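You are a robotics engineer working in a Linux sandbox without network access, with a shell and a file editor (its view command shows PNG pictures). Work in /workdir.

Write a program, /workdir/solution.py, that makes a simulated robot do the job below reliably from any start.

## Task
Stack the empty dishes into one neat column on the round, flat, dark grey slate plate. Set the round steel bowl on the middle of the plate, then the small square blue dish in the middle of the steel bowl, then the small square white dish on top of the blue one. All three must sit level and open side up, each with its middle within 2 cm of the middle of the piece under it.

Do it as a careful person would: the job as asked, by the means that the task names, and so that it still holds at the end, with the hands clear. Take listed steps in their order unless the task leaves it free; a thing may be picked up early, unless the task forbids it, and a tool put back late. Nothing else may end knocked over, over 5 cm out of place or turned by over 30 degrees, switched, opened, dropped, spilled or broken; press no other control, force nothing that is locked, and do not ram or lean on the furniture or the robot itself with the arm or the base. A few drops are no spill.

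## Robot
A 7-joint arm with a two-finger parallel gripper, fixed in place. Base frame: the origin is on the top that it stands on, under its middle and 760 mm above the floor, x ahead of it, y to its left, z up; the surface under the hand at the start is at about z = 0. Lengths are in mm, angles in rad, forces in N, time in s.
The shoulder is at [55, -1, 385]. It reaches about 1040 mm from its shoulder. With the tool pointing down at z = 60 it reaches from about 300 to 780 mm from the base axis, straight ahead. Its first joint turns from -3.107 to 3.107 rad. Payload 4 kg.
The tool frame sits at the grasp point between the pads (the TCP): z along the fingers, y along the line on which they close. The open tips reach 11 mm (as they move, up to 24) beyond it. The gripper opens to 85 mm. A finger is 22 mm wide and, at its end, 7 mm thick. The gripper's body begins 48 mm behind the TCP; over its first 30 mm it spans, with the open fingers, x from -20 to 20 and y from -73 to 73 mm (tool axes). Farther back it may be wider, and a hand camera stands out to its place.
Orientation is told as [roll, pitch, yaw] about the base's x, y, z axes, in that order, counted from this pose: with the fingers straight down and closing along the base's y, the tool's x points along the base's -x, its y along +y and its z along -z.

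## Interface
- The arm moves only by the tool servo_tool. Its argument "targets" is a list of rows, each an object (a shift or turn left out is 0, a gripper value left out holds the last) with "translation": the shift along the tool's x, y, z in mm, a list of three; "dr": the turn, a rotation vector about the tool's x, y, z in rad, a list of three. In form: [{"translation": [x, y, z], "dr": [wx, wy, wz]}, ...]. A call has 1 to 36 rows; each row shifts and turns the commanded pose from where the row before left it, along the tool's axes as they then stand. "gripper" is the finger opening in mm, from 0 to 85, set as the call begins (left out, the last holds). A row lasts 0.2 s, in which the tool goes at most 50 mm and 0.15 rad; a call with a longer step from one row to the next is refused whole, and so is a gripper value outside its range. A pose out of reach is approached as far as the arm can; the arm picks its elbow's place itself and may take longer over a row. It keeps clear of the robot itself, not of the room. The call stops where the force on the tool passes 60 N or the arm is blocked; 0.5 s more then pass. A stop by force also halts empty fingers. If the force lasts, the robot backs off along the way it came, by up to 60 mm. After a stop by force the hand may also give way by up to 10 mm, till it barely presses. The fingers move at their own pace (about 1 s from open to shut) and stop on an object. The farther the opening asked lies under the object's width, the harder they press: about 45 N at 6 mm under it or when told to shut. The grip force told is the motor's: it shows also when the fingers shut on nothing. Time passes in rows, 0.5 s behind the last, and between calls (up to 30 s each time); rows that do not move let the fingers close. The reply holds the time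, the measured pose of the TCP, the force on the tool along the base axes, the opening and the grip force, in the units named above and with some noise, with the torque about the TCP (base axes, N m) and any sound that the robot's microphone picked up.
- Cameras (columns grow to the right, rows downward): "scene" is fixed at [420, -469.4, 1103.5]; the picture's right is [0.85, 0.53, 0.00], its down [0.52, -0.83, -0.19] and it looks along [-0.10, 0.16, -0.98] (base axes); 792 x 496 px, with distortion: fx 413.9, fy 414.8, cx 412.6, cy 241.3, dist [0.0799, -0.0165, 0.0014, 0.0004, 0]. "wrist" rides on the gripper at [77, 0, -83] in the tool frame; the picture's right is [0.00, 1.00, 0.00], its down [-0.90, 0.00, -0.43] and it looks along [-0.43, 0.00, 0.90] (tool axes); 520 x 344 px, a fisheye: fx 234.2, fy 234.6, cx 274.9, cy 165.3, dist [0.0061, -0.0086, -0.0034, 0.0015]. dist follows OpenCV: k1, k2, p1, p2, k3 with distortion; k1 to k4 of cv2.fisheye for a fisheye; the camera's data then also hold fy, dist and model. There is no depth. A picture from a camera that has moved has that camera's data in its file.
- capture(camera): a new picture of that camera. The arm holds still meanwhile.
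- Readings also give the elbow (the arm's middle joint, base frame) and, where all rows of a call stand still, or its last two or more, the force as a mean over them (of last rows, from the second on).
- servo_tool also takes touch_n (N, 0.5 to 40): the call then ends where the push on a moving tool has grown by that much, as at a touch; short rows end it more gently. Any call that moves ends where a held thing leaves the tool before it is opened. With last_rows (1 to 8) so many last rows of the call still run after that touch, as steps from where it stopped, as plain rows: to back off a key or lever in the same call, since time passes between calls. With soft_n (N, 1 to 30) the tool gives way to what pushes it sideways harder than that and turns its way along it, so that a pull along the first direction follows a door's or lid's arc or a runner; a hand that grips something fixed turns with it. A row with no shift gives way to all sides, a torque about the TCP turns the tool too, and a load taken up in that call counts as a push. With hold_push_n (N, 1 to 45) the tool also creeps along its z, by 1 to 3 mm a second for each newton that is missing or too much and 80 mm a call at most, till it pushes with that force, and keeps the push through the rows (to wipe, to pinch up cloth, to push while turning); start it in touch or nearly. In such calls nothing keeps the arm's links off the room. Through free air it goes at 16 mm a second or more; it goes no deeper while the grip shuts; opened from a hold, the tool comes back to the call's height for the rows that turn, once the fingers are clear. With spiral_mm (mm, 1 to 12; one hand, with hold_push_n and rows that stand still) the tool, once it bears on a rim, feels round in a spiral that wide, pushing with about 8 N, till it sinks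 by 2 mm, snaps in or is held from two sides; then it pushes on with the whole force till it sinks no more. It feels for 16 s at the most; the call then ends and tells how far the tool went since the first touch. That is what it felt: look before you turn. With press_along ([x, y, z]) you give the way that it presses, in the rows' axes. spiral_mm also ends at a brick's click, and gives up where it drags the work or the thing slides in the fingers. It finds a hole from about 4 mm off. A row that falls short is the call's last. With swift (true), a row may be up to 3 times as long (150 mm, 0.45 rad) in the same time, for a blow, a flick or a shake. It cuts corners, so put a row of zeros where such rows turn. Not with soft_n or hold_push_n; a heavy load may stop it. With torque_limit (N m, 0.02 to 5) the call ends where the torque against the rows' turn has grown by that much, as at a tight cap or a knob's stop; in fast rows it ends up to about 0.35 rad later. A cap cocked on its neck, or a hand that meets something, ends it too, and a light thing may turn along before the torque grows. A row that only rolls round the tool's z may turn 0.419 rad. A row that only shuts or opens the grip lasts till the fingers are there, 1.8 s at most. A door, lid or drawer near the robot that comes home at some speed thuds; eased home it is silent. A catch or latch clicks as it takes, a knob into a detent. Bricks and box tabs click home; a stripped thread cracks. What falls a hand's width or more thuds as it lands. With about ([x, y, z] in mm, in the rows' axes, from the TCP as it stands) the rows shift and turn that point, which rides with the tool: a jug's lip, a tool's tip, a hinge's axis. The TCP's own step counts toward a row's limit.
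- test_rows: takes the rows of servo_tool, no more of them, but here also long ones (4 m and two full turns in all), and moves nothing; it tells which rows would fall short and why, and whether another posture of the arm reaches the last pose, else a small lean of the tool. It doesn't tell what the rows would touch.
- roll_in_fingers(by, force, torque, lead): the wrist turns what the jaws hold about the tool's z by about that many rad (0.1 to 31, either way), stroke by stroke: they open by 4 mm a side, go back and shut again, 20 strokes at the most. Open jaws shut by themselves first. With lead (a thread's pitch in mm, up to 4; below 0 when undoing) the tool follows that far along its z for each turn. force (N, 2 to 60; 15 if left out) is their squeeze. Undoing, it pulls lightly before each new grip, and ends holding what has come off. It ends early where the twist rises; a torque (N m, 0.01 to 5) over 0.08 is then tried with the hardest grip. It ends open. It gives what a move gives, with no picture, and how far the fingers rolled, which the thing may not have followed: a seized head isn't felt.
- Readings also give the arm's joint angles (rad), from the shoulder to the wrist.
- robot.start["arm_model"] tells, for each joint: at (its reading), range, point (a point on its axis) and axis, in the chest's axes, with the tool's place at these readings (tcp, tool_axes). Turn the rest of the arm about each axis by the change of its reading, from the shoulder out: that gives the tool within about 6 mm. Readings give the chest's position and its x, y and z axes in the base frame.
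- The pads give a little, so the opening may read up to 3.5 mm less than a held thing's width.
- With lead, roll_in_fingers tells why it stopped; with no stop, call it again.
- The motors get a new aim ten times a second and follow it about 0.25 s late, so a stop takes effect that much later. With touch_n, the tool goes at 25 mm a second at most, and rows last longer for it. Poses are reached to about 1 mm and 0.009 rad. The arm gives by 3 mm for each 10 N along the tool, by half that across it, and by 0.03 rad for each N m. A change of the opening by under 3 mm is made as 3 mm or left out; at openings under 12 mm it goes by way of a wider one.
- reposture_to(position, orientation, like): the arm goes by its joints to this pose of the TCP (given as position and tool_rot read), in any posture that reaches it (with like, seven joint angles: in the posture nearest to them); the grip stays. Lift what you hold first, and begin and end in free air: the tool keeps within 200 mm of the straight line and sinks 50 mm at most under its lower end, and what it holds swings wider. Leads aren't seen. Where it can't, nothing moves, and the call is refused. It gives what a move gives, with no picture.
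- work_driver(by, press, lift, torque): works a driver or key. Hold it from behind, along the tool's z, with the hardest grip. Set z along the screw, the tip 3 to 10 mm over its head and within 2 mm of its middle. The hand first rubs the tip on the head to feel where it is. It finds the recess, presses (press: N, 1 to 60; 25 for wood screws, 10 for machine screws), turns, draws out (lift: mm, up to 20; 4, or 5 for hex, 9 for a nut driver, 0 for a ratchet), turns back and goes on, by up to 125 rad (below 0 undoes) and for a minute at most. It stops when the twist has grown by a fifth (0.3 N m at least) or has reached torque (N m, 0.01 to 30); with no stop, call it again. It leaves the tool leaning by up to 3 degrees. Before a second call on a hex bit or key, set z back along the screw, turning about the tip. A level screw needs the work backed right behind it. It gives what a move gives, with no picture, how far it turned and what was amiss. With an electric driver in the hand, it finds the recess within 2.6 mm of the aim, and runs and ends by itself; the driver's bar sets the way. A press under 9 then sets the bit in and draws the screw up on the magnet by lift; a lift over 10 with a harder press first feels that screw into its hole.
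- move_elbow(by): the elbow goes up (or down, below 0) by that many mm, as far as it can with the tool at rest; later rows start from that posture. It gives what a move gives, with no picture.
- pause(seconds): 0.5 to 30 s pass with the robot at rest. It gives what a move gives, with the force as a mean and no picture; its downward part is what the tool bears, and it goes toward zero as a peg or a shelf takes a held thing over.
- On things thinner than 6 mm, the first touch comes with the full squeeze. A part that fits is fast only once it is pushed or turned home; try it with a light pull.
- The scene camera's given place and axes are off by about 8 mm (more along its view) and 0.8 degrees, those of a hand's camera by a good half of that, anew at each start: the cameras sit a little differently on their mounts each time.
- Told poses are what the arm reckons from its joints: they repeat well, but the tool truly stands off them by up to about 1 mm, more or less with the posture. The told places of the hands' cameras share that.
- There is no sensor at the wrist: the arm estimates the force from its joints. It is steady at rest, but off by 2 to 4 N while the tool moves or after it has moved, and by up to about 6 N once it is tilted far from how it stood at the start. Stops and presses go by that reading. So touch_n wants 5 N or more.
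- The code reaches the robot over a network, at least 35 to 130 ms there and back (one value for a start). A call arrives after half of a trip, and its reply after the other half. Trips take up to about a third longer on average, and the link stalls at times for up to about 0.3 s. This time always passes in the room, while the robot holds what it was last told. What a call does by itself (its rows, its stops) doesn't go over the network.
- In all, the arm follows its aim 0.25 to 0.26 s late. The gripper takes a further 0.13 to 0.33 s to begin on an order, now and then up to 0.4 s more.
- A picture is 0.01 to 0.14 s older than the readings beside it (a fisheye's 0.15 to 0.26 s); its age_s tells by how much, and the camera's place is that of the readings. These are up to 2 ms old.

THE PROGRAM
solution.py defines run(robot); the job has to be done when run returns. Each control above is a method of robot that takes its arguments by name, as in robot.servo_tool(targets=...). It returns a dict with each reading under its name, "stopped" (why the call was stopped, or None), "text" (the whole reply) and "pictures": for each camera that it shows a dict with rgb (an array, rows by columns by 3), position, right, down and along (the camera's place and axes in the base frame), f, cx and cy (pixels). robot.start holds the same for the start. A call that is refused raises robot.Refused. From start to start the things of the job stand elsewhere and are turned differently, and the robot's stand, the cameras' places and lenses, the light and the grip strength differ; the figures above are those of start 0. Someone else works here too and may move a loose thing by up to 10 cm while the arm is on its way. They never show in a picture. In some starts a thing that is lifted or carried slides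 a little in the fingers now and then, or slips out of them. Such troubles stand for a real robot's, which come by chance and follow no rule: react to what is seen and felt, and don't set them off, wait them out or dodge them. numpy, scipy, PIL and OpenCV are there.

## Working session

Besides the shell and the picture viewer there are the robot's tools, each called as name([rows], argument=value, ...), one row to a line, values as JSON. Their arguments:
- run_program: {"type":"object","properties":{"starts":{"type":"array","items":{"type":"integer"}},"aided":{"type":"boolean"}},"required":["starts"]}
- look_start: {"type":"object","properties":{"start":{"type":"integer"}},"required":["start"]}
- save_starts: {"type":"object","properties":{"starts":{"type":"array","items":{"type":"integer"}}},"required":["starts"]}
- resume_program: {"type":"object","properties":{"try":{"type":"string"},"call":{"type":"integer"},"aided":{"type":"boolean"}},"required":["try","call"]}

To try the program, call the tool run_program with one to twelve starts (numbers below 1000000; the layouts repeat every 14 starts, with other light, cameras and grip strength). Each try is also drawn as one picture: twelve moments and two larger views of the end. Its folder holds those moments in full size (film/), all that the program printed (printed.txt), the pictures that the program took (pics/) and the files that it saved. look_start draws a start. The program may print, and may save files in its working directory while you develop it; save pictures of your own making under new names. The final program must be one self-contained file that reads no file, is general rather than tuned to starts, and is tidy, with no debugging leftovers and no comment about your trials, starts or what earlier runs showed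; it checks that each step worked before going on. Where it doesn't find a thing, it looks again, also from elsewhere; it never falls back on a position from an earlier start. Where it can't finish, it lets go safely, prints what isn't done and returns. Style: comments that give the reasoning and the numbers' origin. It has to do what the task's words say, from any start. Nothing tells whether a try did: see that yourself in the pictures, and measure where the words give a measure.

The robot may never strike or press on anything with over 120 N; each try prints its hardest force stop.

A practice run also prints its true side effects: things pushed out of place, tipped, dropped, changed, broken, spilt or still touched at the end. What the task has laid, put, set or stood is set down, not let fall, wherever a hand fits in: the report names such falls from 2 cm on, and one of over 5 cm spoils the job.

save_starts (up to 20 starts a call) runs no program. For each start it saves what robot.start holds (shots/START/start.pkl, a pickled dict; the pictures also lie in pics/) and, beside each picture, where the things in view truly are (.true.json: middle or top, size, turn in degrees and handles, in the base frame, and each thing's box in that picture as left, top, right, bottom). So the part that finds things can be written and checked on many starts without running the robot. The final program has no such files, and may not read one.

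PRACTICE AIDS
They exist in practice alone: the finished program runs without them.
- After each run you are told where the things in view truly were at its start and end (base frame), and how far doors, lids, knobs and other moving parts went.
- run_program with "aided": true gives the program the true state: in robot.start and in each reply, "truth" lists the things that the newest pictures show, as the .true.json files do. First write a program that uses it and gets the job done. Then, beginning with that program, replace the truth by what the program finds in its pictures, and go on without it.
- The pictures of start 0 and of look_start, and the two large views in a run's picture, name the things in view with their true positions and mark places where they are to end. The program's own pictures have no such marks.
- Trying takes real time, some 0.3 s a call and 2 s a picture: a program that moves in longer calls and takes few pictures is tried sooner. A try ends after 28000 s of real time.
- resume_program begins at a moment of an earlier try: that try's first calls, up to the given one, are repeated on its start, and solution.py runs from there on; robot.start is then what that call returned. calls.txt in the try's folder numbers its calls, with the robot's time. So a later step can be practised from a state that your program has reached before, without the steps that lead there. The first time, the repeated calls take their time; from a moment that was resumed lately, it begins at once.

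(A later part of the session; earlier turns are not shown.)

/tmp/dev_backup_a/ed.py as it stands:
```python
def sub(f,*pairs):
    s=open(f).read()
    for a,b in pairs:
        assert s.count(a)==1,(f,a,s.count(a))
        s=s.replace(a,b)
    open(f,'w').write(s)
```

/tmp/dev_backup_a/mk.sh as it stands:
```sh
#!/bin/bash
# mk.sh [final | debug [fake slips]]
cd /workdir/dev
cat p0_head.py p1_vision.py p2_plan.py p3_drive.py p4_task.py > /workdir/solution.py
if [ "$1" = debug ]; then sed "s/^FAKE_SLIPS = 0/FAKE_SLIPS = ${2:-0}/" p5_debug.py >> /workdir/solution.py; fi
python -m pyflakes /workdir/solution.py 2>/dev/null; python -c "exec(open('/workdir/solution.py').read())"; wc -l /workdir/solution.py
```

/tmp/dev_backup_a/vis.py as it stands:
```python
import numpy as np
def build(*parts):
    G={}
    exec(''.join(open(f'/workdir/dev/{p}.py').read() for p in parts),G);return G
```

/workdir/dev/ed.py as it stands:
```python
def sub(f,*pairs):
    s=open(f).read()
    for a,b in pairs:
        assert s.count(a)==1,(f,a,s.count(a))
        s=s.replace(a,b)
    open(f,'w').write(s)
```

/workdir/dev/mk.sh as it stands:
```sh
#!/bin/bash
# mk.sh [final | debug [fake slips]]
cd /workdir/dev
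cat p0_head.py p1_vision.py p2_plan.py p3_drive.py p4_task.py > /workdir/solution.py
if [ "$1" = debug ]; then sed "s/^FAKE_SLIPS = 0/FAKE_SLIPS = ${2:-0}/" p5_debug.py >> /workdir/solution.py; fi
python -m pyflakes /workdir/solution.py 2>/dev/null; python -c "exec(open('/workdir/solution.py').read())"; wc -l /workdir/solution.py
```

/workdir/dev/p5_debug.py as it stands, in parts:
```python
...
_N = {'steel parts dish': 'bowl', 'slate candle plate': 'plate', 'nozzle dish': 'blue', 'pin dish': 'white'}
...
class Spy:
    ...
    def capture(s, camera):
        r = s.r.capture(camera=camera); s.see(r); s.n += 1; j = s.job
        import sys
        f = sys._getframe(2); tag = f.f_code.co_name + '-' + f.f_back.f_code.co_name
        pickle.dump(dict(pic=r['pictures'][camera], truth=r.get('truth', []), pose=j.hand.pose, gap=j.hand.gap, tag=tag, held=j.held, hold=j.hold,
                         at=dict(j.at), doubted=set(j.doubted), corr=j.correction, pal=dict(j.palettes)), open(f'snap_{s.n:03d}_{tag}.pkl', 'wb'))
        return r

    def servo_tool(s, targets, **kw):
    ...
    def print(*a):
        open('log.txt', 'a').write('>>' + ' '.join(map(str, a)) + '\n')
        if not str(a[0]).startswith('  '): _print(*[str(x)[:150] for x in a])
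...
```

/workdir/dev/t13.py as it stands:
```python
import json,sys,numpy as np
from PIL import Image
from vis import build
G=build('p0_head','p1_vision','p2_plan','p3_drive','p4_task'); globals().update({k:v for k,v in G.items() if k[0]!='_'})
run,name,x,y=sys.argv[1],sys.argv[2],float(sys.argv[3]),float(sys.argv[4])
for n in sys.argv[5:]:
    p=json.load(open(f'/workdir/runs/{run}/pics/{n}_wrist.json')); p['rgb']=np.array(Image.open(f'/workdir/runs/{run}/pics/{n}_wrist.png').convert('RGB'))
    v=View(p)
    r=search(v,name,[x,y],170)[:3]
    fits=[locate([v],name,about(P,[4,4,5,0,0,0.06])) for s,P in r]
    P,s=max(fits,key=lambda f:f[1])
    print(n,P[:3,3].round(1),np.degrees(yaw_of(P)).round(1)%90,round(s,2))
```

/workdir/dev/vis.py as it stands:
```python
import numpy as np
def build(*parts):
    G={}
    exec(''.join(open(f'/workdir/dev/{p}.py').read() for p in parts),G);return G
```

```bash
cd /workdir/dev; cat p5_debug.py; ./mk.sh debug 0
```

```text
# ======================= development wrapper (not part of the final program)
import pickle, time as _time
_N = {'steel parts dish': 'bowl', 'slate candle plate': 'plate', 'nozzle dish': 'blue', 'pin dish': 'white'}
FAKE_SLIPS = 0
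QUIET = True


class Spy:
    def __init__(s, robot):
        s.r, s.start, s.Refused, s.truth, s.n, s.job = robot, robot.start, robot.Refused, {}, 0, None
        s.rng = np.random.default_rng(int(abs(robot.start['position'][0] * 1000 + robot.start['pictures']['scene']['position'][0] * 77)))
        s.slips = {'blue': FAKE_SLIPS, 'white': FAKE_SLIPS, 'bowl': FAKE_SLIPS}
        s.see(robot.start)

    def see(s, r):
        s.truth.update({_N[x['name']]: x for x in r.get('truth', []) if x['name'] in _N})

    def __getattr__(s, k):
        return getattr(s.r, k)

    def capture(s, camera):
        r = s.r.capture(camera=camera); s.see(r); s.n += 1; j = s.job
        import sys
        f = sys._getframe(2); tag = f.f_code.co_name + '-' + f.f_back.f_code.co_name
        pickle.dump(dict(pic=r['pictures'][camera], truth=r.get('truth', []), pose=j.hand.pose, gap=j.hand.gap, tag=tag, held=j.held, hold=j.hold,
                         at=dict(j.at), doubted=set(j.doubted), corr=j.correction, pal=dict(j.palettes)), open(f'snap_{s.n:03d}_{tag}.pkl', 'wb'))
        return r

    def servo_tool(s, targets, **kw):
        import sys
        j = s.job
        if j.held and s.slips[j.held] > 0 and sys._getframe(2).f_code.co_name == 'carry' and UNDER[j.held] in j.at:
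            P = j.hand.pose; want = s.rng.uniform(15, 130); goal = j.seat(j.held)
            for k, row in enumerate(targets):
                P = P @ frame(rot(row['dr']), row['translation'])
                if apart(P @ j.hold, goal) < want:
                    s.slips[j.held] -= 1
                    if k: s.r.servo_tool(targets=targets[:k])
                    part = s.rng.uniform(0, 1)
                    s.r.servo_tool(targets=[{a: [part * x for x in b] for a, b in row.items()}])
                    r = s.r.servo_tool(targets=[STILL] * 3, gripper=14)
                    print(f'  FAKE SLIP {j.held} at {want:.0f}')
                    r = dict(s.r.servo_tool(targets=[{'translation': (j.hand.pose[2, :3] * 25).tolist()}, STILL]))
                    r['stopped'] = 'fake: the held thing left the tool'; r['finger_gap'] = 0.0
                    return r
        r = s.r.servo_tool(targets=targets, **kw)
        open('log.txt', 'a').write(f"#{s.n} {sys._getframe(2).f_code.co_name} {len(targets)} {kw} | " + ' | '.join(l for l in r['text'].splitlines() if not l.startswith(('chest', 'elbow', 'joints allow', 'torque'))) + '\n')
        return r


def _err(job, name):
    x, P = job.robot.truth.get(name), job.at.get(name)
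    if x is None or P is None:
        return 9 if P is None else 0, f'est {None if P is None else P[:3, 3]}'
    e = (P @ shift(z=SHAPES[name].height / 2))[:3, 3] - x['centre']
    dy = np.degrees(wrap(yaw_of(P) - np.radians(x['yaw']), np.pi / 2)) * (name in SQUARE)
    dt = np.degrees(tilt_of(P)) - x['tilt']
    return max(np.linalg.norm(e) / 4, abs(dy) / 4, abs(dt) / 5), f"true {x['centre']} tilt {x['tilt']} err {e} yaw {dy:.0f} tilt {dt:.0f}"


def _wrap(method, after):
    old = getattr(Job, method)

    def new(self, *a, **k):
        out = old(self, *a, **k); after(self, out, *a); return out
    setattr(Job, method, new)


def _spot(job, ok, name, views, *_):
    bad, text = _err(job, name)
    if bad > 1 or not ok or not QUIET or len(views) > 1:
        print(f'  #{job.robot.n} spot', name, ok, len(views), text)


def _hold(job, view):
    bad, text = _err(job, job.held)
    if bad > 1 or not QUIET:
        print(f'  #{job.robot.n} hold', job.held, text)


_wrap('spot', _spot); _wrap('check_hold', _hold)
_wrap('search_room', lambda job, out, name: print('  searched room', name, _err(job, name)[1]))
_oldre = Driver.reposture
Driver.reposture = lambda s, q: (print('  reposture', s.q, q), _oldre(s, q))[1]


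_oldpick = Job.pick
_moved = set()


def _nudge(job, name):
    if FAKE_SLIPS and name not in _moved:
        _moved.add(name)
        for _ in range(50):
            a, d = job.robot.rng.uniform(0, 6.3), job.robot.rng.uniform(50, 100)
            P = shift(d * np.cos(a), d * np.sin(a)) @ job.at[name] @ upright([0, 0, 0], job.robot.rng.uniform(-.5, .5) * (name in SQUARE))
            if all(apart(P, p) > girth(name) + girth(k) for k, p in job.others(name, job.held)) and stand_distance(P[:3, 3] + [0, 0, 60]) > girth(name) and np.hypot(*P[:2, 3]) < 950:
                job.at[name] = P; print(f'  FAKE MOVE {name} {d:.0f}'); break


def _pick(job, name, goal):
    _nudge(job, name)
    _oldpick(job, name, goal)
    if name == 'bowl': _nudge(job, 'plate')


Job.pick = _pick


def run(robot):
    _moved.clear()
    global print
    np.set_printoptions(precision=1, suppress=True, linewidth=160)
    spy = Spy(robot); spy.job = Job(spy); t = _time.process_time()
    import builtins; _print = builtins.print
    def print(*a):
        open('log.txt', 'a').write('>>' + ' '.join(map(str, a)) + '\n')
        if not str(a[0]).startswith('  '): _print(*[str(x)[:150] for x in a])
    spy.job.run()
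    print('END', [(k, v['centre'], v['tilt']) for k, v in spy.truth.items()], 'cpu %.0f' % (_time.process_time() - t))
1432 /workdir/solution.py
```

```bash
cd /workdir/dev; python - <<'E'
from ed import sub
sub('p5_debug.py',("""        r = s.r.servo_tool(targets=targets, **kw)
        open(""","""        r = s.r.servo_tool(targets=targets, **kw)
        if TRACE:
            open('log.txt', 'a').write('TRUTH ' + str([(_N[x['name']], x['centre'], x['yaw']) for x in r.get('truth', []) if x['name'] in _N]) + '\\n')
        open("""),("QUIET = True","QUIET = True\nTRACE = True"))
E
./mk.sh debug 0
```

```text
1435 /workdir/solution.py
```

run_program(starts=[413], aided=true)

```text
start 413: the program ran to its end; ended at 146 s after 88 calls; force stops 0; side effects: none; picture: runs/025_start413/film.png
truly, at the start (base frame, mm): steel parts dish middle [733.0, 14.0, 21.0], turned -114.0 degrees; slate candle plate middle [413.0, 18.0, 3.0], turned -165.0 degrees; nozzle dish middle [203.0, 27.0, 7.0], turned 156.0 degrees; parts dish top [733.0, 14.0, 14.0], turned -114.0 degrees; pin dish middle [-183.0, -6.0, 7.0], turned -37.0 degrees; torch tail cap middle [634.0, -317.0, 112.0], turned 90.0 degrees; pocket torch middle [634.0, -317.0, 52.0], turned 90.0 degrees; gift voucher middle [483.0, -289.0, 0.0], its own corners [[486.0, -255.0, 1.0], [447.0, -274.0, 1.0], [472.0, -320.0, 0.0], [528.0, -308.0, 1.0]], 100% lying open; gift voucher middle [478.0, -292.0, 1.0], its own corners [[482.0, -258.0, 2.0], [444.0, -274.0, 1.0], [467.0, -321.0, 1.0], [519.0, -313.0, 1.0]], 100% lying open; kraft notebook middle [346.0, -253.0, 4.0], turned 97.0 degrees; till receipt middle [561.0, -336.0, 0.0], its own corners [[563.0, -283.0, 0.0], [521.0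, -326.0, 0.0], [558.0, -385.0, 0.0], [604.0, -351.0, 1.0]], 100% lying open; till receipt middle [529.0, -350.0, 1.0], its own corners [[556.0, -321.0, 3.0], [497.0, -325.0, 0.0], [505.0, -384.0, 0.0], [557.0, -369.0, 2.0]], 100% lying open; parking ticket middle [509.0, -349.0, 1.0], its own corners [[536.0, -329.0, 2.0], [481.0, -327.0, 1.0], [483.0, -368.0, 1.0], [535.0, -371.0, 2.0]], 100% lying open; ring box lid middle [587.0, -380.0, 16.0], turned to -0.0 degrees (shut 0.0, open 100.0); velvet ring box middle [587.0, -380.0, 6.0], turned 100.0 degrees; paper tab middle [641.0, -372.0, 0.0], its own corners [[662.0, -366.0, 0.0], [622.0, -362.0, 0.0], [621.0, -377.0, 0.0], [660.0, -381.0, 0.0]], 100% lying open
truly, at the end (base frame, mm): steel parts dish middle [414.0, 17.0, 27.0], turned -67.0 degrees; slate candle plate middle [413.0, 18.0, 3.0], turned -165.0 degrees; nozzle dish middle [413.0, 17.0, 27.0], turned 141.0 degrees; parts dish top [414.0, 17.0, 20.0], turned -67.0 degrees; pin dish middle [415.0, 13.0, 41.0], turned 142.0 degrees; kraft notebook middle [346.0, -253.0, 4.0], turned 97.0 degrees; gift voucher middle [483.0, -289.0, 0.0], its own corners [[486.0, -255.0, 1.0], [447.0, -274.0, 1.0], [472.0, -320.0, 0.0], [528.0, -308.0, 1.0]], 100% lying open; gift voucher middle [478.0, -292.0, 1.0], its own corners [[482.0, -258.0, 2.0], [444.0, -274.0, 1.0], [467.0, -321.0, 1.0], [519.0, -313.0, 1.0]], 100% lying open; torch tail cap middle [634.0, -317.0, 112.0], turned 90.0 degrees; parking ticket middle [509.0, -349.0, 1.0], its own corners [[536.0, -329.0, 2.0], [481.0, -327.0, 1.0], [483.0, -368.0, 1.0], [535.0, -371.0, 2.0]], 100% lying open; pocket torch middle [634.0, -317.0, 52.0], turned 90.0 degrees; spark wheel middle [368.0, -365.0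, 7.0], turned to 0.0 degrees (shut 0.0, open 360.0); till receipt middle [561.0, -336.0, 0.0], its own corners [[563.0, -283.0, 0.0], [521.0, -326.0, 0.0], [558.0, -385.0, 0.0], [604.0, -351.0, 1.0]], 100% lying open; till receipt middle [529.0, -350.0, 1.0], its own corners [[556.0, -321.0, 3.0], [497.0, -325.0, 0.0], [505.0, -384.0, 0.0], [557.0, -369.0, 2.0]], 100% lying open; pocket lighter middle [330.0, -367.0, 7.0], turned -84.0 degrees
truly, parts that move: ring box lid turns from 0 (shut) to 100 (open) degrees: -0 at the start, -0 to -0 on the way, -0 at the end; spark wheel turns from 0 (shut) to 360 (open) degrees: 0 at the start, 0 to 0 on the way, 0 at the end; dial turns from 0 (shut) to 355 (open) degrees: 0 at the start, 0 to 0 on the way, 0 at the end; kitchen scale tare button slides from 0 (shut) to 2 (open) mm: -0 at the start, -0 to -0 on the way, -0 at the end; ultrasonic bath timer knob turns from 0 (shut) to 270 (open) degrees: 0 at the start, 0 to 0 on the way, 0 at the end; ultrasonic bath power button slides from 0 (shut) to 2 (open) mm: -0 at the start, -0 to -0 on the way, -0 at the end; desk fan speed dial turns from 0 (shut) to 120 (open) degrees: 0 at the start, 0 to 0 on the way, 0 at the end; desk fan vanes turns from 0 (shut) to 180 (open) degrees: 0 at the start, 0 to 0 on the way, 0 at the end
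Done: bowl, blue dish and white dish are stacked on the plate.
END [('bowl', [414.0, 17.0, 27.0], 0), ('plate', [413.0, 18.0, 3.0], 0), ('blue', [413.0, 17.0, 27.0], 0), ('white', [415.0, 13.0, 41.0], 0)] cpu 37
```

```bash
cd /workdir; cat > solution.py <<'E'
def run(robot):
    s = robot.start
    print({k: s.get(k) for k in ("time_s", "position", "finger_gap", "wrist_force", "stopped")})
    r = robot.capture(camera="wrist")
    print([(x["name"], x["centre"], x["yaw"]) for x in r.get("truth", []) if x["name"] == "pin dish"])
E
```

```text
(no output)
```

resume_program(try="024_start413", call=68, aided=true)

```text
start 413: the program ran to its end; ended at 122 s after 1 calls; force stops 0; side effects: none; picture: runs/026_start413/film.png
truly, at the start (base frame, mm): steel parts dish middle [733.0, 14.0, 21.0], turned -114.0 degrees; slate candle plate middle [413.0, 18.0, 3.0], turned -165.0 degrees; nozzle dish middle [203.0, 27.0, 7.0], turned 156.0 degrees; parts dish top [733.0, 14.0, 14.0], turned -114.0 degrees; pin dish middle [-183.0, -6.0, 7.0], turned -37.0 degrees; torch tail cap middle [634.0, -317.0, 112.0], turned 90.0 degrees; pocket torch middle [634.0, -317.0, 52.0], turned 90.0 degrees; gift voucher middle [483.0, -289.0, 0.0], its own corners [[486.0, -255.0, 1.0], [447.0, -274.0, 1.0], [472.0, -320.0, 0.0], [528.0, -308.0, 1.0]], 100% lying open; gift voucher middle [478.0, -292.0, 1.0], its own corners [[482.0, -258.0, 2.0], [444.0, -274.0, 1.0], [467.0, -321.0, 1.0], [519.0, -313.0, 1.0]], 100% lying open; kraft notebook middle [346.0, -253.0, 4.0], turned 97.0 degrees; till receipt middle [561.0, -336.0, 0.0], its own corners [[563.0, -283.0, 0.0], [521.0, -326.0, 0.0], [558.0, -385.0, 0.0], [604.0, -351.0, 1.0]],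 100% lying open; till receipt middle [529.0, -350.0, 1.0], its own corners [[556.0, -321.0, 3.0], [497.0, -325.0, 0.0], [505.0, -384.0, 0.0], [557.0, -369.0, 2.0]], 100% lying open; parking ticket middle [509.0, -349.0, 1.0], its own corners [[536.0, -329.0, 2.0], [481.0, -327.0, 1.0], [483.0, -368.0, 1.0], [535.0, -371.0, 2.0]], 100% lying open; ring box lid middle [587.0, -380.0, 16.0], turned to -0.0 degrees (shut 0.0, open 100.0); velvet ring box middle [587.0, -380.0, 6.0], turned 100.0 degrees; paper tab middle [641.0, -372.0, 0.0], its own corners [[662.0, -366.0, 0.0], [622.0, -362.0, 0.0], [621.0, -377.0, 0.0], [660.0, -381.0, 0.0]], 100% lying open
truly, at the end (base frame, mm): steel parts dish middle [414.0, 19.0, 27.0], turned -67.0 degrees; slate candle plate middle [413.0, 18.0, 3.0], turned -165.0 degrees; nozzle dish middle [413.0, 18.0, 27.0], turned 156.0 degrees; parts dish top [414.0, 19.0, 20.0], turned -67.0 degrees; pin dish middle [-250.0, 0.0, 7.0], turned -35.0 degrees; kitchen scale tare button middle [-125.0, -204.0, 19.0], slid to -0.0 (shut 0.0, open 2.0); candle snuffer middle [-223.0, -272.0, 15.0], turned 92.0 degrees; kitchen scale middle [-70.0, -290.0, 9.0], turned 180.0 degrees; desk fan speed dial middle [-291.0, -435.0, 47.0], turned to 0.0 degrees (shut 0.0, open 120.0); ultrasonic bath power button middle [-85.0, -457.0, 26.0], slid to -0.0 (shut 0.0, open 2.0); ultrasonic bath timer knob middle [-24.0, -451.0, 32.0], turned to 0.0 degrees (shut 0.0, open 270.0); kitchen timer middle [100.0, -390.0, 17.0], turned 180.0 degrees; dial middle [100.0, -390.0, 48.0], turned to 0.0 degrees (shut 0.0, open 355.0)
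truly, parts that move: ring box lid turns from 0 (shut) to 100 (open) degrees: -0 at the start, -0 to -0 on the way, -0 at the end; spark wheel turns from 0 (shut) to 360 (open) degrees: 0 at the start, 0 to 0 on the way, 0 at the end; spark wheel turns from 0 (shut) to 360 (open) degrees: 0 at the start, 0 to 0 on the way, 0 at the end; spark wheel turns from 0 (shut) to 360 (open) degrees: 0 at the start, 0 to 0 on the way, 0 at the end; dial turns from 0 (shut) to 355 (open) degrees: 0 at the start, 0 to 0 on the way, 0 at the end; kitchen scale tare button slides from 0 (shut) to 2 (open) mm: -0 at the start, -0 to -0 on the way, -0 at the end; ultrasonic bath timer knob turns from 0 (shut) to 270 (open) degrees: 0 at the start, 0 to 0 on the way, 0 at the end; desk fan speed dial turns from 0 (shut) to 120 (open) degrees: 0 at the start, 0 to 0 on the way, 0 at the end
{'time_s': 122.3, 'position': [-158.7, -37.4, 31.5], 'finger_gap': 28.1, 'wrist_force': [-1.0, 0.0, 1.2], 'stopped': None}
[('pin dish', [-250.0, 0.0, 7.0], -35.0)]
```

```bash
cd /workdir/dev; sed -i 's/^TRACE = True/TRACE = False/' p5_debug.py; ./mk.sh final; md5sum /workdir/solution.py /tmp/final_b.py
```

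```text
1310 /workdir/solution.py
4f6c0e10afc3112bfe223660fe702592  /workdir/solution.py
4f6c0e10afc3112bfe223660fe702592  /tmp/final_b.py
```

run_program(starts=[500,501,502,503,504,505,506,507,508,509,510,511])

```text
start 500: the program ran to its end; ended at 144 s after 84 calls; force stops 0; side effects: none; picture: runs/027_start500/film.png
truly, at the start (base frame, mm): steel parts dish middle [671.0, 647.0, 21.0], turned 171.0 degrees; slate candle plate middle [317.0, 390.0, 3.0], turned 50.0 degrees; nozzle dish middle [284.0, 73.0, 7.0], turned 63.0 degrees; parts dish top [671.0, 647.0, 14.0], turned 171.0 degrees; pin dish middle [359.0, 242.0, 7.0], turned -42.0 degrees
truly, at the end (base frame, mm): steel parts dish middle [315.0, 392.0, 27.0], turned -125.0 degrees; slate candle plate middle [317.0, 390.0, 3.0], turned 50.0 degrees; nozzle dish middle [313.0, 392.0, 27.0], turned 93.0 degrees; parts dish top [315.0, 392.0, 20.0], turned -125.0 degrees; pin dish middle [312.0, 391.0, 41.0], turned 3.0 degrees; kraft notebook middle [671.0, 243.0, 4.0], turned 142.0 degrees
truly, parts that move: ring box lid turns from 0 (shut) to 100 (open) degrees: -0 at the start, -0 to -0 on the way, -0 at the end; kitchen scale tare button slides from 0 (shut) to 2 (open) mm: -0 at the start, -0 to -0 on the way, -0 at the end; dial turns from 0 (shut) to 355 (open) degrees: 0 at the start, 0 to 0 on the way, 0 at the end; ultrasonic bath timer knob turns from 0 (shut) to 270 (open) degrees: 0 at the start, 0 to 0 on the way, 0 at the end
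Done: bowl, blue dish and white dish are stacked on the plate.

start 501: the program ran to its end; ended at 248 s after 122 calls; force stops 0; side effects: none; picture: runs/027_start501/film.png
truly, at the start (base frame, mm): steel parts dish middle [742.0, 690.0, 21.0], turned 87.0 degrees; slate candle plate middle [576.0, 525.0, 3.0], turned -79.0 degrees; nozzle dish middle [378.0, 386.0, 7.0], turned 160.0 degrees; parts dish top [742.0, 690.0, 14.0], turned 87.0 degrees; pin dish middle [211.0, 342.0, 7.0], turned 44.0 degrees; kraft notebook middle [636.0, 278.0, 4.0], turned 142.0 degrees
truly, at the end (base frame, mm): steel parts dish middle [576.0, 526.0, 27.0], turned 90.0 degrees; slate candle plate middle [576.0, 526.0, 3.0], turned -79.0 degrees; nozzle dish middle [575.0, 527.0, 27.0], turned 145.0 degrees; parts dish top [576.0, 526.0, 20.0], turned 90.0 degrees; pin dish middle [573.0, 527.0, 41.0], turned -35.0 degrees; kraft notebook middle [636.0, 278.0, 4.0], turned 142.0 degrees; gift voucher middle [758.0, 349.0, 0.0], its own corners [[736.0, 376.0, 1.0], [722.0, 335.0, 1.0], [772.0, 320.0, 0.0], [803.0, 368.0, 1.0]], 100% lying open; gift voucher middle [756.0, 344.0, 1.0], its own corners [[735.0, 371.0, 2.0], [720.0, 333.0, 1.0], [769.0, 315.0, 1.0], [800.0, 358.0, 1.0]], 100% lying open; parking ticket middle [818.0, 326.0, 1.0], its own corners [[823.0, 359.0, 2.0], [783.0, 322.0, 1.0], [814.0, 294.0, 1.0], [852.0, 328.0, 2.0]], 100% lying open; pocket torch middle [885.0, 437.0, 52.0], turned 135.0 degrees; till receipt middle [847.0, 372.0, 0.0], its own corners [[810.0, 411.0, 0.0], [811.0, 351.0, 0.0], [878.0, 335.0, 0.0], [887.0, 391.0, 1.0]], 100% lying open; till receipt middle [833.0, 339.0, 1.0], its own corners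 [[833.0, 379.0, 3.0], [793.0, 334.0, 0.0], [840.0, 298.0, 0.0], [867.0, 345.0, 2.0]], 100% lying open; spark wheel middle [730.0, 215.0, 7.0], turned to 0.0 degrees (shut 0.0, open 360.0); pocket lighter middle [704.0, 186.0, 7.0], turned -39.0 degrees; ring box lid middle [896.0, 359.0, 16.0], turned to -0.0 degrees (shut 0.0, open 100.0); velvet ring box middle [896.0, 359.0, 6.0], turned 145.0 degrees
truly, parts that move: ring box lid turns from 0 (shut) to 100 (open) degrees: -0 at the start, -0 to -0 on the way, -0 at the end; spark wheel turns from 0 (shut) to 360 (open) degrees: 0 at the start, 0 to 0 on the way, 0 at the end; torch button slides from 0 (shut) to 2 (open) mm: -0 at the start, -0 to -0 on the way, -0 at the end; gas lever slides from 0 (shut) to 3 (open) mm: -0 at the start, -0 to -0 on the way, -0 at the end; kitchen scale tare button slides from 0 (shut) to 2 (open) mm: -0 at the start, -0 to -0 on the way, -0 at the end; dial turns from 0 (shut) to 355 (open) degrees: 0 at the start, 0 to 0 on the way, 0 at the end; spark wheel turns from 0 (shut) to 360 (open) degrees: 0 at the start, 0 to 0 on the way, 0 at the end; spark wheel turns from 0 (shut) to 360 (open) degrees: 0 at the start, 0 to 0 on the way, 0 at the end
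Trouble: stopped in row 4: the held thing left the tool; the commanded pose is now the measured one
Trouble: stopped in row 4: the held thing left the tool; the commanded pose is now the measured one
Done: bowl, blue dish and white dish are stacked on the plate.

start 502: the program ran to its end; ended at 134 s after 80 calls; force stops 0; side effects: none; picture: runs/027_start502/film.png
truly, at the start (base frame, mm): steel parts dish middle [650.0, 614.0, 21.0], turned 111.0 degrees; slate candle plate middle [465.0, 433.0, 3.0], turned 93.0 degrees; nozzle dish middle [346.0, 286.0, 7.0], turned 29.0 degrees; parts dish top [650.0, 614.0, 14.0], turned 111.0 degrees; pin dish middle [285.0, 86.0, 7.0], turned 156.0 degrees; kraft notebook middle [671.0, 243.0, 4.0], turned 142.0 degrees; gift voucher middle [792.0, 309.0, 1.0], its own corners [[770.0, 335.0, 2.0], [756.0, 297.0, 1.0], [805.0, 280.0, 1.0], [835.0, 323.0, 1.0]], 100% lying open; pocket lighter middle [740.0, 151.0, 7.0], turned -39.0 degrees; gift voucher middle [794.0, 314.0, 0.0], its own corners [[771.0, 340.0, 1.0], [758.0, 299.0, 1.0], [807.0, 284.0, 0.0], [838.0, 332.0, 1.0]], 100% lying open; pocket lighter middle [668.0, 75.0, 7.0], turned -57.0 degrees
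truly, at the end (base frame, mm): steel parts dish middle [465.0, 432.0, 27.0], turned 143.0 degrees; slate candle plate middle [465.0, 433.0, 3.0], turned 93.0 degrees; nozzle dish middle [465.0, 433.0, 27.0], turned 59.0 degrees; parts dish top [465.0, 432.0, 20.0], turned 143.0 degrees; pin dish middle [465.0, 434.0, 41.0], turned 147.0 degrees; kraft notebook middle [671.0, 243.0, 4.0], turned 142.0 degrees; gift voucher middle [792.0, 309.0, 1.0], its own corners [[770.0, 335.0, 2.0], [756.0, 297.0, 1.0], [805.0, 280.0, 1.0], [835.0, 323.0, 1.0]], 100% lying open; gift voucher middle [794.0, 314.0, 0.0], its own corners [[771.0, 340.0, 1.0], [758.0, 299.0, 1.0], [807.0, 284.0, 0.0], [838.0, 332.0, 1.0]], 100% lying open; pocket lighter middle [740.0, 151.0, 7.0], turned -39.0 degrees; pocket lighter middle [668.0, 75.0, 7.0], turned -57.0 degrees
truly, parts that move: spark wheel turns from 0 (shut) to 360 (open) degrees: 0 at the start, 0 to 0 on the way, 0 at the end; ring box lid turns from 0 (shut) to 100 (open) degrees: -0 at the start, -0 to -0 on the way, -0 at the end; dial turns from 0 (shut) to 355 (open) degrees: 0 at the start, 0 to 0 on the way, 0 at the end; kitchen scale tare button slides from 0 (shut) to 2 (open) mm: -0 at the start, -0 to -0 on the way, -0 at the end; ultrasonic bath timer knob turns from 0 (shut) to 270 (open) degrees: 0 at the start, 0 to 0 on the way, 0 at the end; ultrasonic bath power button slides from 0 (shut) to 2 (open) mm: -0 at the start, -0 to -0 on the way, -0 at the end
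Done: bowl, blue dish and white dish are stacked on the plate.

start 503: the program ran to its end; ended at 177 s after 98 calls; force stops 0; side effects: none; picture: runs/027_start503/film.png
truly, at the start (base frame, mm): steel parts dish middle [258.0, -29.0, 21.0], turned 138.0 degrees; slate candle plate middle [488.0, -34.0, 3.0], turned -70.0 degrees; nozzle dish middle [698.0, 104.0, 7.0], turned -12.0 degrees; parts dish top [258.0, -29.0, 14.0], turned 138.0 degrees; pin dish middle [867.0, 6.0, 7.0], turned 59.0 degrees; kitchen scale tare button middle [825.0, 204.0, 19.0], slid to -0.0 (shut 0.0, open 2.0); kitchen scale middle [770.0, 290.0, 9.0], turned 0.0 degrees; kraft notebook middle [354.0, 253.0, 4.0], turned -83.0 degrees; dial middle [600.0, 390.0, 48.0], turned to 0.0 degrees (shut 0.0, open 355.0)
truly, at the end (base frame, mm): steel parts dish middle [493.0, -34.0, 27.0], turned 169.0 degrees; slate candle plate middle [488.0, -34.0, 3.0], turned -70.0 degrees; nozzle dish middle [493.0, -34.0, 27.0], turned -29.0 degrees; parts dish top [493.0, -34.0, 20.0], turned 169.0 degrees; pin dish middle [493.0, -34.0, 41.0], turned 151.0 degrees; kraft notebook middle [354.0, 253.0, 4.0], turned -83.0 degrees; kitchen scale tare button middle [825.0, 204.0, 19.0], slid to -0.0 (shut 0.0, open 2.0); pocket lighter middle [475.0, 370.0, 7.0], turned 78.0 degrees
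truly, parts that move: kitchen scale tare button slides from 0 (shut) to 2 (open) mm: -0 at the start, -0 to -0 on the way, -0 at the end; dial turns from 0 (shut) to 355 (open) degrees: 0 at the start, 0 to 0 on the way, 0 at the end; ring box lid turns from 0 (shut) to 100 (open) degrees: -0 at the start, -0 to -0 on the way, -0 at the end; ultrasonic bath timer knob turns from 0 (shut) to 270 (open) degrees: 0 at the start, 0 to 0 on the way, 0 at the end; ultrasonic bath power button slides from 0 (shut) to 2 (open) mm: -0 at the start, -0 to -0 on the way, -0 at the end
Trouble: the fingers shut without the blue's wall between them
Done: bowl, blue dish and white dish are stacked on the plate.

start 504: the program ran to its end; ended at 136 s after 83 calls; force stops 0; side effects: none; picture: runs/027_start504/film.png
truly, at the start (base frame, mm): steel parts dish middle [600.0, -588.0, 21.0], turned 37.0 degrees; slate candle plate middle [354.0, -383.0, 3.0], turned 124.0 degrees; nozzle dish middle [115.0, -231.0, 7.0], turned 19.0 degrees; parts dish top [600.0, -588.0, 14.0], turned 37.0 degrees; pin dish middle [202.0, -93.0, 7.0], turned -125.0 degrees; bath lid middle [-168.0, -606.0, 196.0], turned 135.0 degrees; dial middle [7.0, -559.0, 48.0], turned to 0.0 degrees (shut 0.0, open 355.0); kitchen timer middle [7.0, -559.0, 17.0], turned 135.0 degrees; ultrasonic bath middle [-168.0, -606.0, 90.0], turned 135.0 degrees; ultrasonic bath timer knob middle [-123.0, -514.0, 32.0], turned to 0.0 degrees (shut 0.0, open 270.0); push pin middle [30.0, -650.0, 4.0], turned 135.0 degrees; pocket lighter middle [110.0, -633.0, 7.0], turned -147.0 degrees; push pin middle [55.0, -680.0, 4.0], turned 135.0 degrees; kitchen scale middle [-42.0,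 -368.0, 9.0], turned 135.0 degrees; ultrasonic bath power button middle [-171.0, -475.0, 26.0], slid to -0.0 (shut 0.0, open 2.0); pen pot middle [-71.0, -778.0, 49.0], turned 135.0 degrees
truly, at the end (base frame, mm): steel parts dish middle [355.0, -383.0, 27.0], turned 68.0 degrees; parts dish top [355.0, -383.0, 20.0], turned 68.0 degrees; pin dish middle [357.0, -384.0, 41.0], turned -70.0 degrees; kraft notebook middle [278.0, -636.0, 4.0], turned 52.0 degrees; pocket lighter middle [110.0, -633.0, 7.0], turned -147.0 degrees; pocket lighter middle [186.0, -704.0, 7.0], turned -129.0 degrees; dial middle [7.0, -559.0, 48.0], turned to 0.0 degrees (shut 0.0, open 355.0); gift voucher middle [344.0, -756.0, 1.0], its own corners [[371.0, -735.0, 2.0], [332.0, -720.0, 1.0], [315.0, -769.0, 1.0], [358.0, -800.0, 1.0]], 100% lying open; gift voucher middle [349.0, -758.0, 0.0], its own corners [[375.0, -736.0, 1.0], [335.0, -722.0, 1.0], [320.0, -772.0, 0.0], [368.0, -803.0, 1.0]], 100% lying open; kitchen timer middle [7.0, -559.0, 17.0], turned 135.0 degrees; kitchen scale tare button middle [-21.0, -268.0, 19.0], slid to -0.0 (shut 0.0, open 2.0); kitchen scale middle [-42.0, -368.0, 9.0], turned 135.0 degrees
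truly, parts that move: dial turns from 0 (shut) to 355 (open) degrees: 0 at the start, 0 to 0 on the way, 0 at the end; ultrasonic bath timer knob turns from 0 (shut) to 270 (open) degrees: 0 at the start, 0 to 0 on the way, 0 at the end; ultrasonic bath power button slides from 0 (shut) to 2 (open) mm: -0 at the start, -0 to -0 on the way, -0 at the end; kitchen scale tare button slides from 0 (shut) to 2 (open) mm: -0 at the start, -0 to -0 on the way, -0 at the end; torch button slides from 0 (shut) to 2 (open) mm: -0 at the start, -0 to -0 on the way, -0 at the end; ring box lid turns from 0 (shut) to 100 (open) degrees: -0 at the start, -0 to -0 on the way, -0 at the end; desk fan speed dial turns from 0 (shut) to 120 (open) degrees: 0 at the start, 0 to 0 on the way, 0 at the end
Done: bowl, blue dish and white dish are stacked on the plate.

start 505: the program ran to its end; ended at 182 s after 99 calls; force stops 0; side effects: none; picture: runs/027_start505/film.png
truly, at the start (base frame, mm): steel parts dish middle [622.0, 675.0, 21.0], turned 80.0 degrees; slate candle plate middle [442.0, 367.0, 3.0], turned 21.0 degrees; nozzle dish middle [223.0, 257.0, 7.0], turned -36.0 degrees; parts dish top [622.0, 675.0, 14.0], turned 80.0 degrees; pin dish middle [262.0, 127.0, 7.0], turned -65.0 degrees
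truly, at the end (base frame, mm): steel parts dish middle [443.0, 368.0, 27.0], turned 33.0 degrees; nozzle dish middle [443.0, 369.0, 27.0], turned -64.0 degrees; parts dish top [443.0, 368.0, 20.0], turned 33.0 degrees; pin dish middle [443.0, 367.0, 41.0], turned -65.0 degrees; kraft notebook middle [671.0, 243.0, 4.0], turned 142.0 degrees; gift voucher middle [792.0, 309.0, 1.0], its own corners [[770.0, 335.0, 2.0], [756.0, 297.0, 1.0], [805.0, 280.0, 1.0], [835.0, 323.0, 1.0]], 100% lying open; gift voucher middle [794.0, 314.0, 0.0], its own corners [[771.0, 340.0, 1.0], [758.0, 299.0, 1.0], [807.0, 285.0, 0.0], [838.0, 332.0, 1.0]], 100% lying open; pocket lighter middle [740.0, 151.0, 7.0], turned -39.0 degrees; pocket lighter middle [668.0, 75.0, 7.0], turned -57.0 degrees; dial middle [594.0, -28.0, 48.0], turned to 0.0 degrees (shut 0.0, open 355.0)
truly, parts that move: dial turns from 0 (shut) to 355 (open) degrees: 0 at the start, 0 to 0 on the way, 0 at the end; kitchen scale tare button slides from 0 (shut) to 2 (open) mm: -0 at the start, -0 to -0 on the way, -0 at the end; ultrasonic bath timer knob turns from 0 (shut) to 270 (open) degrees: 0 at the start, 0 to 0 on the way, 0 at the end
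Trouble: stopped in row 6: the held thing left the tool; the commanded pose is now the measured one
Done: bowl, blue dish and white dish are stacked on the plate.

start 506: the program ran to its end; ended at 129 s after 77 calls; force stops 0; side effects: none; picture: runs/027_start506/film.png
truly, at the start (base frame, mm): steel parts dish middle [639.0, -552.0, 21.0], turned -111.0 degrees; slate candle plate middle [468.0, -400.0, 3.0], turned -83.0 degrees; nozzle dish middle [141.0, -243.0, 7.0], turned 173.0 degrees; parts dish top [639.0, -552.0, 14.0], turned -111.0 degrees; pin dish middle [339.0, -266.0, 7.0], turned 36.0 degrees
truly, at the end (base frame, mm): steel parts dish middle [470.0, -400.0, 27.0], turned -129.0 degrees; slate candle plate middle [468.0, -400.0, 3.0], turned -83.0 degrees; nozzle dish middle [468.0, -400.0, 27.0], turned -96.0 degrees; parts dish top [470.0, -400.0, 20.0], turned -129.0 degrees; pin dish middle [467.0, -401.0, 41.0], turned 84.0 degrees; kraft notebook middle [278.0, -636.0, 4.0], turned 52.0 degrees; gift voucher middle [344.0, -756.0, 1.0], its own corners [[371.0, -735.0, 2.0], [332.0, -720.0, 1.0], [315.0, -769.0, 1.0], [358.0, -800.0, 1.0]], 100% lying open; gift voucher middle [349.0, -758.0, 0.0], its own corners [[375.0, -736.0, 1.0], [335.0, -722.0, 1.0], [320.0, -772.0, 0.0], [368.0, -803.0, 1.0]], 100% lying open
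truly, parts that move: torch button slides from 0 (shut) to 2 (open) mm: -0 at the start, -0 to -0 on the way, -0 at the end; kitchen scale tare button slides from 0 (shut) to 2 (open) mm: -0 at the start, -0 to -0 on the way, -0 at the end; dial turns from 0 (shut) to 355 (open) degrees: 0 at the start, 0 to 0 on the way, 0 at the end; ultrasonic bath timer knob turns from 0 (shut) to 270 (open) degrees: 0 at the start, 0 to 0 on the way, 0 at the end; top desk drawer unit drawer slides from 0 (shut) to 455 (open) mm: 0 at the start, 0 to 0 on the way, 0 at the end
Done: bowl, blue dish and white dish are stacked on the plate.

start 507: the program ran to its end; ended at 193 s after 107 calls; force stops 0; side effects: none; picture: runs/027_start507/film.png
truly, at the start (base frame, mm): steel parts dish middle [123.0, -175.0, 21.0], turned -130.0 degrees; slate candle plate middle [256.0, -372.0, 3.0], turned -33.0 degrees; nozzle dish middle [601.0, -512.0, 7.0], turned -83.0 degrees; parts dish top [123.0, -175.0, 14.0], turned -130.0 degrees; pin dish middle [434.0, -597.0, 7.0], turned -94.0 degrees
truly, at the end (base frame, mm): steel parts dish middle [256.0, -372.0, 27.0], turned -132.0 degrees; slate candle plate middle [256.0, -372.0, 3.0], turned -33.0 degrees; nozzle dish middle [257.0, -373.0, 27.0], turned -65.0 degrees; parts dish top [256.0, -372.0, 20.0], turned -132.0 degrees; pin dish middle [256.0, -372.0, 41.0], turned -156.0 degrees; kraft notebook middle [429.0, -71.0, 4.0], turned -128.0 degrees
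truly, parts that move: ring box lid turns from 0 (shut) to 100 (open) degrees: -0 at the start, -0 to -0 on the way, -0 at the end; kitchen scale tare button slides from 0 (shut) to 2 (open) mm: -0 at the start, -0 to -0 on the way, -0 at the end; dial turns from 0 (shut) to 355 (open) degrees: 0 at the start, 0 to 0 on the way, 0 at the end; ultrasonic bath timer knob turns from 0 (shut) to 270 (open) degrees: 0 at the start, 0 to 0 on the way, 0 at the end; ultrasonic bath power button slides from 0 (shut) to 2 (open) mm: -0 at the start, -0 to -0 on the way, -0 at the end; desk fan speed dial turns from 0 (shut) to 120 (open) degrees: 0 at the start, 0 to 0 on the way, 0 at the end
Trouble: stopped in row 11: the held thing left the tool; the commanded pose is now the measured one
Done: bowl, blue dish and white dish are stacked on the plate.

start 508: the program ran to its end; ended at 165 s after 89 calls; force stops 0; side effects: none; picture: runs/027_start508/film.png
truly, at the start (base frame, mm): steel parts dish middle [-233.0, 108.0, 21.0], turned 56.0 degrees; slate candle plate middle [296.0, -78.0, 3.0], turned 79.0 degrees; nozzle dish middle [465.0, 89.0, 7.0], turned 82.0 degrees; parts dish top [-233.0, 108.0, 14.0], turned 56.0 degrees; pin dish middle [582.0, 60.0, 7.0], turned 92.0 degrees; kitchen scale tare button middle [525.0, 204.0, 19.0], slid to -0.0 (shut 0.0, open 2.0)
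truly, at the end (base frame, mm): steel parts dish middle [298.0, -78.0, 27.0], turned 172.0 degrees; slate candle plate middle [296.0, -78.0, 3.0], turned 79.0 degrees; nozzle dish middle [298.0, -77.0, 27.0], turned 51.0 degrees; parts dish top [298.0, -78.0, 20.0], turned 172.0 degrees; pin dish middle [298.0, -77.0, 41.0], turned 49.0 degrees; kitchen scale tare button middle [525.0, 204.0, 19.0], slid to -0.0 (shut 0.0, open 2.0); kitchen scale middle [470.0, 290.0, 9.0], turned 0.0 degrees
truly, parts that move: kitchen scale tare button slides from 0 (shut) to 2 (open) mm: -0 at the start, -0 to -0 on the way, -0 at the end; torch button slides from 0 (shut) to 2 (open) mm: -0 at the start, -0 to -0 on the way, -0 at the end; dial turns from 0 (shut) to 355 (open) degrees: 0 at the start, 0 to 0 on the way, 0 at the end; ultrasonic bath power button slides from 0 (shut) to 2 (open) mm: -0 at the start, -0 to -0 on the way, -0 at the end; ultrasonic bath timer knob turns from 0 (shut) to 270 (open) degrees: 0 at the start, 0 to 0 on the way, 0 at the end
Done: bowl, blue dish and white dish are stacked on the plate.

start 509: the program ran to its end; ended at 147 s after 83 calls; force stops 0; side effects: none; picture: runs/027_start509/film.png
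truly, at the start (base frame, mm): steel parts dish middle [662.0, 731.0, 21.0], turned -61.0 degrees; slate candle plate middle [340.0, 272.0, 3.0], turned 141.0 degrees; nozzle dish middle [199.0, 361.0, 7.0], turned -48.0 degrees; parts dish top [662.0, 731.0, 14.0], turned -61.0 degrees; pin dish middle [269.0, 124.0, 7.0], turned 109.0 degrees; dial middle [559.0, 7.0, 48.0], turned to 0.0 degrees (shut 0.0, open 355.0); kitchen timer middle [559.0, 7.0, 17.0], turned -135.0 degrees; pocket lighter middle [633.0, 110.0, 7.0], turned -57.0 degrees; pocket lighter middle [704.0, 186.0, 7.0], turned -39.0 degrees; kraft notebook middle [636.0, 278.0, 4.0], turned 142.0 degrees; bath lid middle [606.0, -167.0, 196.0], turned -135.0 degrees; kitchen scale middle [368.0, -42.0, 9.0], turned -135.0 degrees; ultrasonic bath timer knob middle [514.0, -123.0, 32.0], turned to 0.0 degrees (shut 0.0, open 270.0); ultrasonic bath middle [606.0, -167.0, 90.0], turned -135.0 degrees; kitchen scale tare button middle [268.0, -20.0, 19.0], slid to -0.0 (shut 0.0, open 2.0); can cap middle [803.0, 188.0, 18.0], turned -135.0 degrees
truly, at the end (base frame, mm): steel parts dish middle [339.0, 273.0, 27.0], turned 15.0 degrees; slate candle plate middle [340.0, 272.0, 3.0], turned 141.0 degrees; nozzle dish middle [340.0, 275.0, 27.0], turned -108.0 degrees; parts dish top [339.0, 273.0, 20.0], turned 15.0 degrees; pin dish middle [336.0, 273.0, 41.0], turned 162.0 degrees; kitchen scale tare button middle [268.0, -20.0, 19.0], slid to -0.0 (shut 0.0, open 2.0); kraft notebook middle [636.0, 278.0, 4.0], turned 142.0 degrees; kitchen scale middle [368.0, -42.0, 9.0], turned -135.0 degrees; dial middle [559.0, 7.0, 48.0], turned to 0.0 degrees (shut 0.0, open 355.0); pocket lighter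 middle [633.0, 110.0, 7.0], turned -57.0 degrees; kitchen timer middle [559.0, 7.0, 17.0], turned -135.0 degrees; pocket lighter middle [704.0, 186.0, 7.0], turned -39.0 degrees; push pin middle [650.0, 30.0, 4.0], turned -135.0 degrees
truly, parts that move: dial turns from 0 (shut) to 355 (open) degrees: 0 at the start, 0 to 0 on the way, 0 at the end; ultrasonic bath timer knob turns from 0 (shut) to 270 (open) degrees: 0 at the start, 0 to 0 on the way, 0 at the end; kitchen scale tare button slides from 0 (shut) to 2 (open) mm: -0 at the start, -0 to -0 on the way, -0 at the end; ring box lid turns from 0 (shut) to 100 (open) degrees: -0 at the start, -0 to -0 on the way, -0 at the end; ultrasonic bath power button slides from 0 (shut) to 2 (open) mm: -0 at the start, -0 to -0 on the way, -0 at the end; desk fan speed dial turns from 0 (shut) to 120 (open) degrees: 0 at the start, 0 to 0 on the way, 0 at the end
Done: bowl, blue dish and white dish are stacked on the plate.

start 510: the program ran to its end; ended at 136 s after 80 calls; force stops 0; side effects: none; picture: runs/027_start510/film.png
truly, at the start (base frame, mm): steel parts dish middle [934.0, -10.0, 21.0], turned -28.0 degrees; slate candle plate middle [595.0, 46.0, 3.0], turned 11.0 degrees; nozzle dish middle [370.0, -81.0, 7.0], turned 140.0 degrees; parts dish top [934.0, -10.0, 14.0], turned -28.0 degrees; pin dish middle [367.0, 69.0, 7.0], turned -39.0 degrees
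truly, at the end (base frame, mm): steel parts dish middle [596.0, 47.0, 27.0], turned 21.0 degrees; slate candle plate middle [595.0, 46.0, 3.0], turned 11.0 degrees; nozzle dish middle [595.0, 48.0, 27.0], turned -177.0 degrees; parts dish top [596.0, 47.0, 20.0], turned 21.0 degrees; pin dish middle [594.0, 53.0, 41.0], turned -86.0 degrees; kraft notebook middle [646.0, -253.0, 4.0], turned 97.0 degrees; gift voucher middle [778.0, -292.0, 1.0], its own corners [[782.0, -258.0, 2.0], [744.0, -275.0, 1.0], [767.0, -322.0, 1.0], [819.0, -313.0, 1.0]], 100% lying open; gift voucher middle [783.0, -289.0, 0.0], its own corners [[786.0, -255.0, 1.0], [747.0, -275.0, 1.0], [772.0, -320.0, 0.0], [828.0, -308.0, 1.0]], 100% lying open
truly, parts that move: spark wheel turns from 0 (shut) to 360 (open) degrees: 0 at the start, 0 to 0 on the way, 0 at the end; ring box lid turns from 0 (shut) to 100 (open) degrees: -0 at the start, -0 to -0 on the way, -0 at the end; dial turns from 0 (shut) to 355 (open) degrees: 0 at the start, 0 to 0 on the way, 0 at the end; kitchen scale tare button slides from 0 (shut) to 2 (open) mm: -0 at the start, -0 to -0 on the way, -0 at the end; ultrasonic bath timer knob turns from 0 (shut) to 270 (open) degrees: 0 at the start, 0 to 0 on the way, 0 at the end
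Done: bowl, blue dish and white dish are stacked on the plate.

start 511: the program ran to its end; ended at 167 s after 91 calls; force stops 0; side effects: none; picture: runs/027_start511/film.png
truly, at the start (base frame, mm): steel parts dish middle [733.0, 14.0, 21.0], turned -114.0 degrees; slate candle plate middle [413.0, 18.0, 3.0], turned -165.0 degrees; nozzle dish middle [203.0, 27.0, 7.0], turned 156.0 degrees; parts dish top [733.0, 14.0, 14.0], turned -114.0 degrees; pin dish middle [-183.0, -6.0, 7.0], turned -37.0 degrees
truly, at the end (base frame, mm): steel parts dish middle [412.0, 19.0, 27.0], turned -80.0 degrees; slate candle plate middle [413.0, 18.0, 3.0], turned -165.0 degrees; nozzle dish middle [410.0, 16.0, 27.0], turned 142.0 degrees; parts dish top [412.0, 19.0, 20.0], turned -80.0 degrees; pin dish middle [407.0, 15.0, 41.0], turned 52.0 degrees; kraft notebook middle [346.0, -253.0, 4.0], turned 97.0 degrees; gift voucher middle [483.0, -289.0, 0.0], its own corners [[486.0, -255.0, 1.0], [447.0, -274.0, 1.0], [472.0, -320.0, 0.0], [528.0, -308.0, 1.0]], 100% lying open; gift voucher middle [478.0, -292.0, 1.0], its own corners [[482.0, -258.0, 2.0], [444.0, -274.0, 1.0], [467.0, -321.0, 1.0], [519.0, -313.0, 1.0]], 100% lying open; torch button middle [634.0, -305.0, 93.0], slid to -0.0 (shut 0.0, open 2.0); torch tail cap middle [634.0, -317.0, 112.0], turned 90.0 degrees; parking ticket middle [509.0, -349.0, 1.0], its own corners [[536.0, -329.0, 2.0], [481.0, -327.0, 1.0], [483.0, -368.0, 1.0], [535.0, -371.0, 2.0]], 100% lying open; pocket torch middle [634.0, -317.0, 52.0], turned 90.0 degrees; till receipt middle [561.0, -336.0, 0.0], its own corners [[563.0, -283.0, 0.0], [521.0, -326.0, 0.0], [558.0, -385.0, 0.0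], [604.0, -351.0, 1.0]], 100% lying open; till receipt middle [529.0, -350.0, 1.0], its own corners [[556.0, -321.0, 3.0], [497.0, -325.0, 0.0], [505.0, -384.0, 0.0], [557.0, -369.0, 2.0]], 100% lying open; pocket lighter middle [330.0, -367.0, 7.0], turned -84.0 degrees
truly, parts that move: spark wheel turns from 0 (shut) to 360 (open) degrees: 0 at the start, 0 to 0 on the way, 0 at the end; dial turns from 0 (shut) to 355 (open) degrees: 0 at the start, 0 to 0 on the way, 0 at the end; spark wheel turns from 0 (shut) to 360 (open) degrees: 0 at the start, 0 to 0 on the way, 0 at the end; spark wheel turns from 0 (shut) to 360 (open) degrees: 0 at the start, 0 to 0 on the way, 0 at the end; kitchen scale tare button slides from 0 (shut) to 2 (open) mm: -0 at the start, -0 to -0 on the way, -0 at the end; ring box lid turns from 0 (shut) to 100 (open) degrees: -0 at the start, -0 to -0 on the way, -0 at the end; torch button slides from 0 (shut) to 2 (open) mm: -0 at the start, -0 to -0 on the way, -0 at the end; ultrasonic bath timer knob turns from 0 (shut) to 270 (open) degrees: 0 at the start, 0 to 0 on the way, 0 at the end
Done: bowl, blue dish and white dish are stacked on the plate.
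```

```bash
cd /workdir; md5sum solution.py /tmp/final_b.py runs/027_start511/solution.py runs/023_start400/solution.py; grep -c Trouble runs/02[347]_start*/printed.txt | grep -v ':0'; ls runs/027_start503/pics | grep wrist.png | cut -c1-3 | tr '\n' ' '; echo; cd dev; python t13.py 027_start503 blue 698 104 $(ls ../runs/027_start503/pics | grep wrist.png | cut -c1-3 | sed -n 11,21p) 2>&1 | tail -14
python - <<'E'
from PIL import Image
ims=[Image.open(f'/workdir/runs/027_start{n}/film.png').convert('RGB').crop((0,0,1280,600)) for n in (501,505,507)]
s=Image.new('RGB',(1280,1800))
for i,im in enumerate(ims): s.paste(im,(0,600*i))
s.save('/tmp/s.png')
E
```

```text
4f6c0e10afc3112bfe223660fe702592  solution.py
4f6c0e10afc3112bfe223660fe702592  /tmp/final_b.py
4f6c0e10afc3112bfe223660fe702592  runs/027_start511/solution.py
4f6c0e10afc3112bfe223660fe702592  runs/023_start400/solution.py
runs/024_start411/printed.txt:2
runs/024_start413/printed.txt:1
runs/027_start501/printed.txt:2
runs/027_start503/printed.txt:1
runs/027_start505/printed.txt:1
runs/027_start507/printed.txt:1
000 005 009 013 017 020 026 030 032 038 042 045 055 058 062 065 071 075 077 083 087 090 093 099 103 105 108 113 117 120 
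042 [701.9 106.1  -5.1] 78.2 0.35
045 [701.3 106.6  -5.9] 79.1 0.34
055 [659.5 140.6  -3.7] 76.6 0.34
058 [653.1 139.2  -5.1] 76.9 0.39
062 [657.6 141.7  -6. ] 76.6 0.39
065 [657.4 141.5  -5.4] 76.8 0.33
071 [6.522e+02 1.439e+02 2.000e-01] 76.5 0.28
075 [583.7 176.1  -1.2] 0.3 0.08
077 [639.7 173.7   9.4] 89.8 0.12
083 [728.9 218.3   1.2] 89.1 0.17
087 [723.7 219.1  -1.2] 89.2 0.15
```

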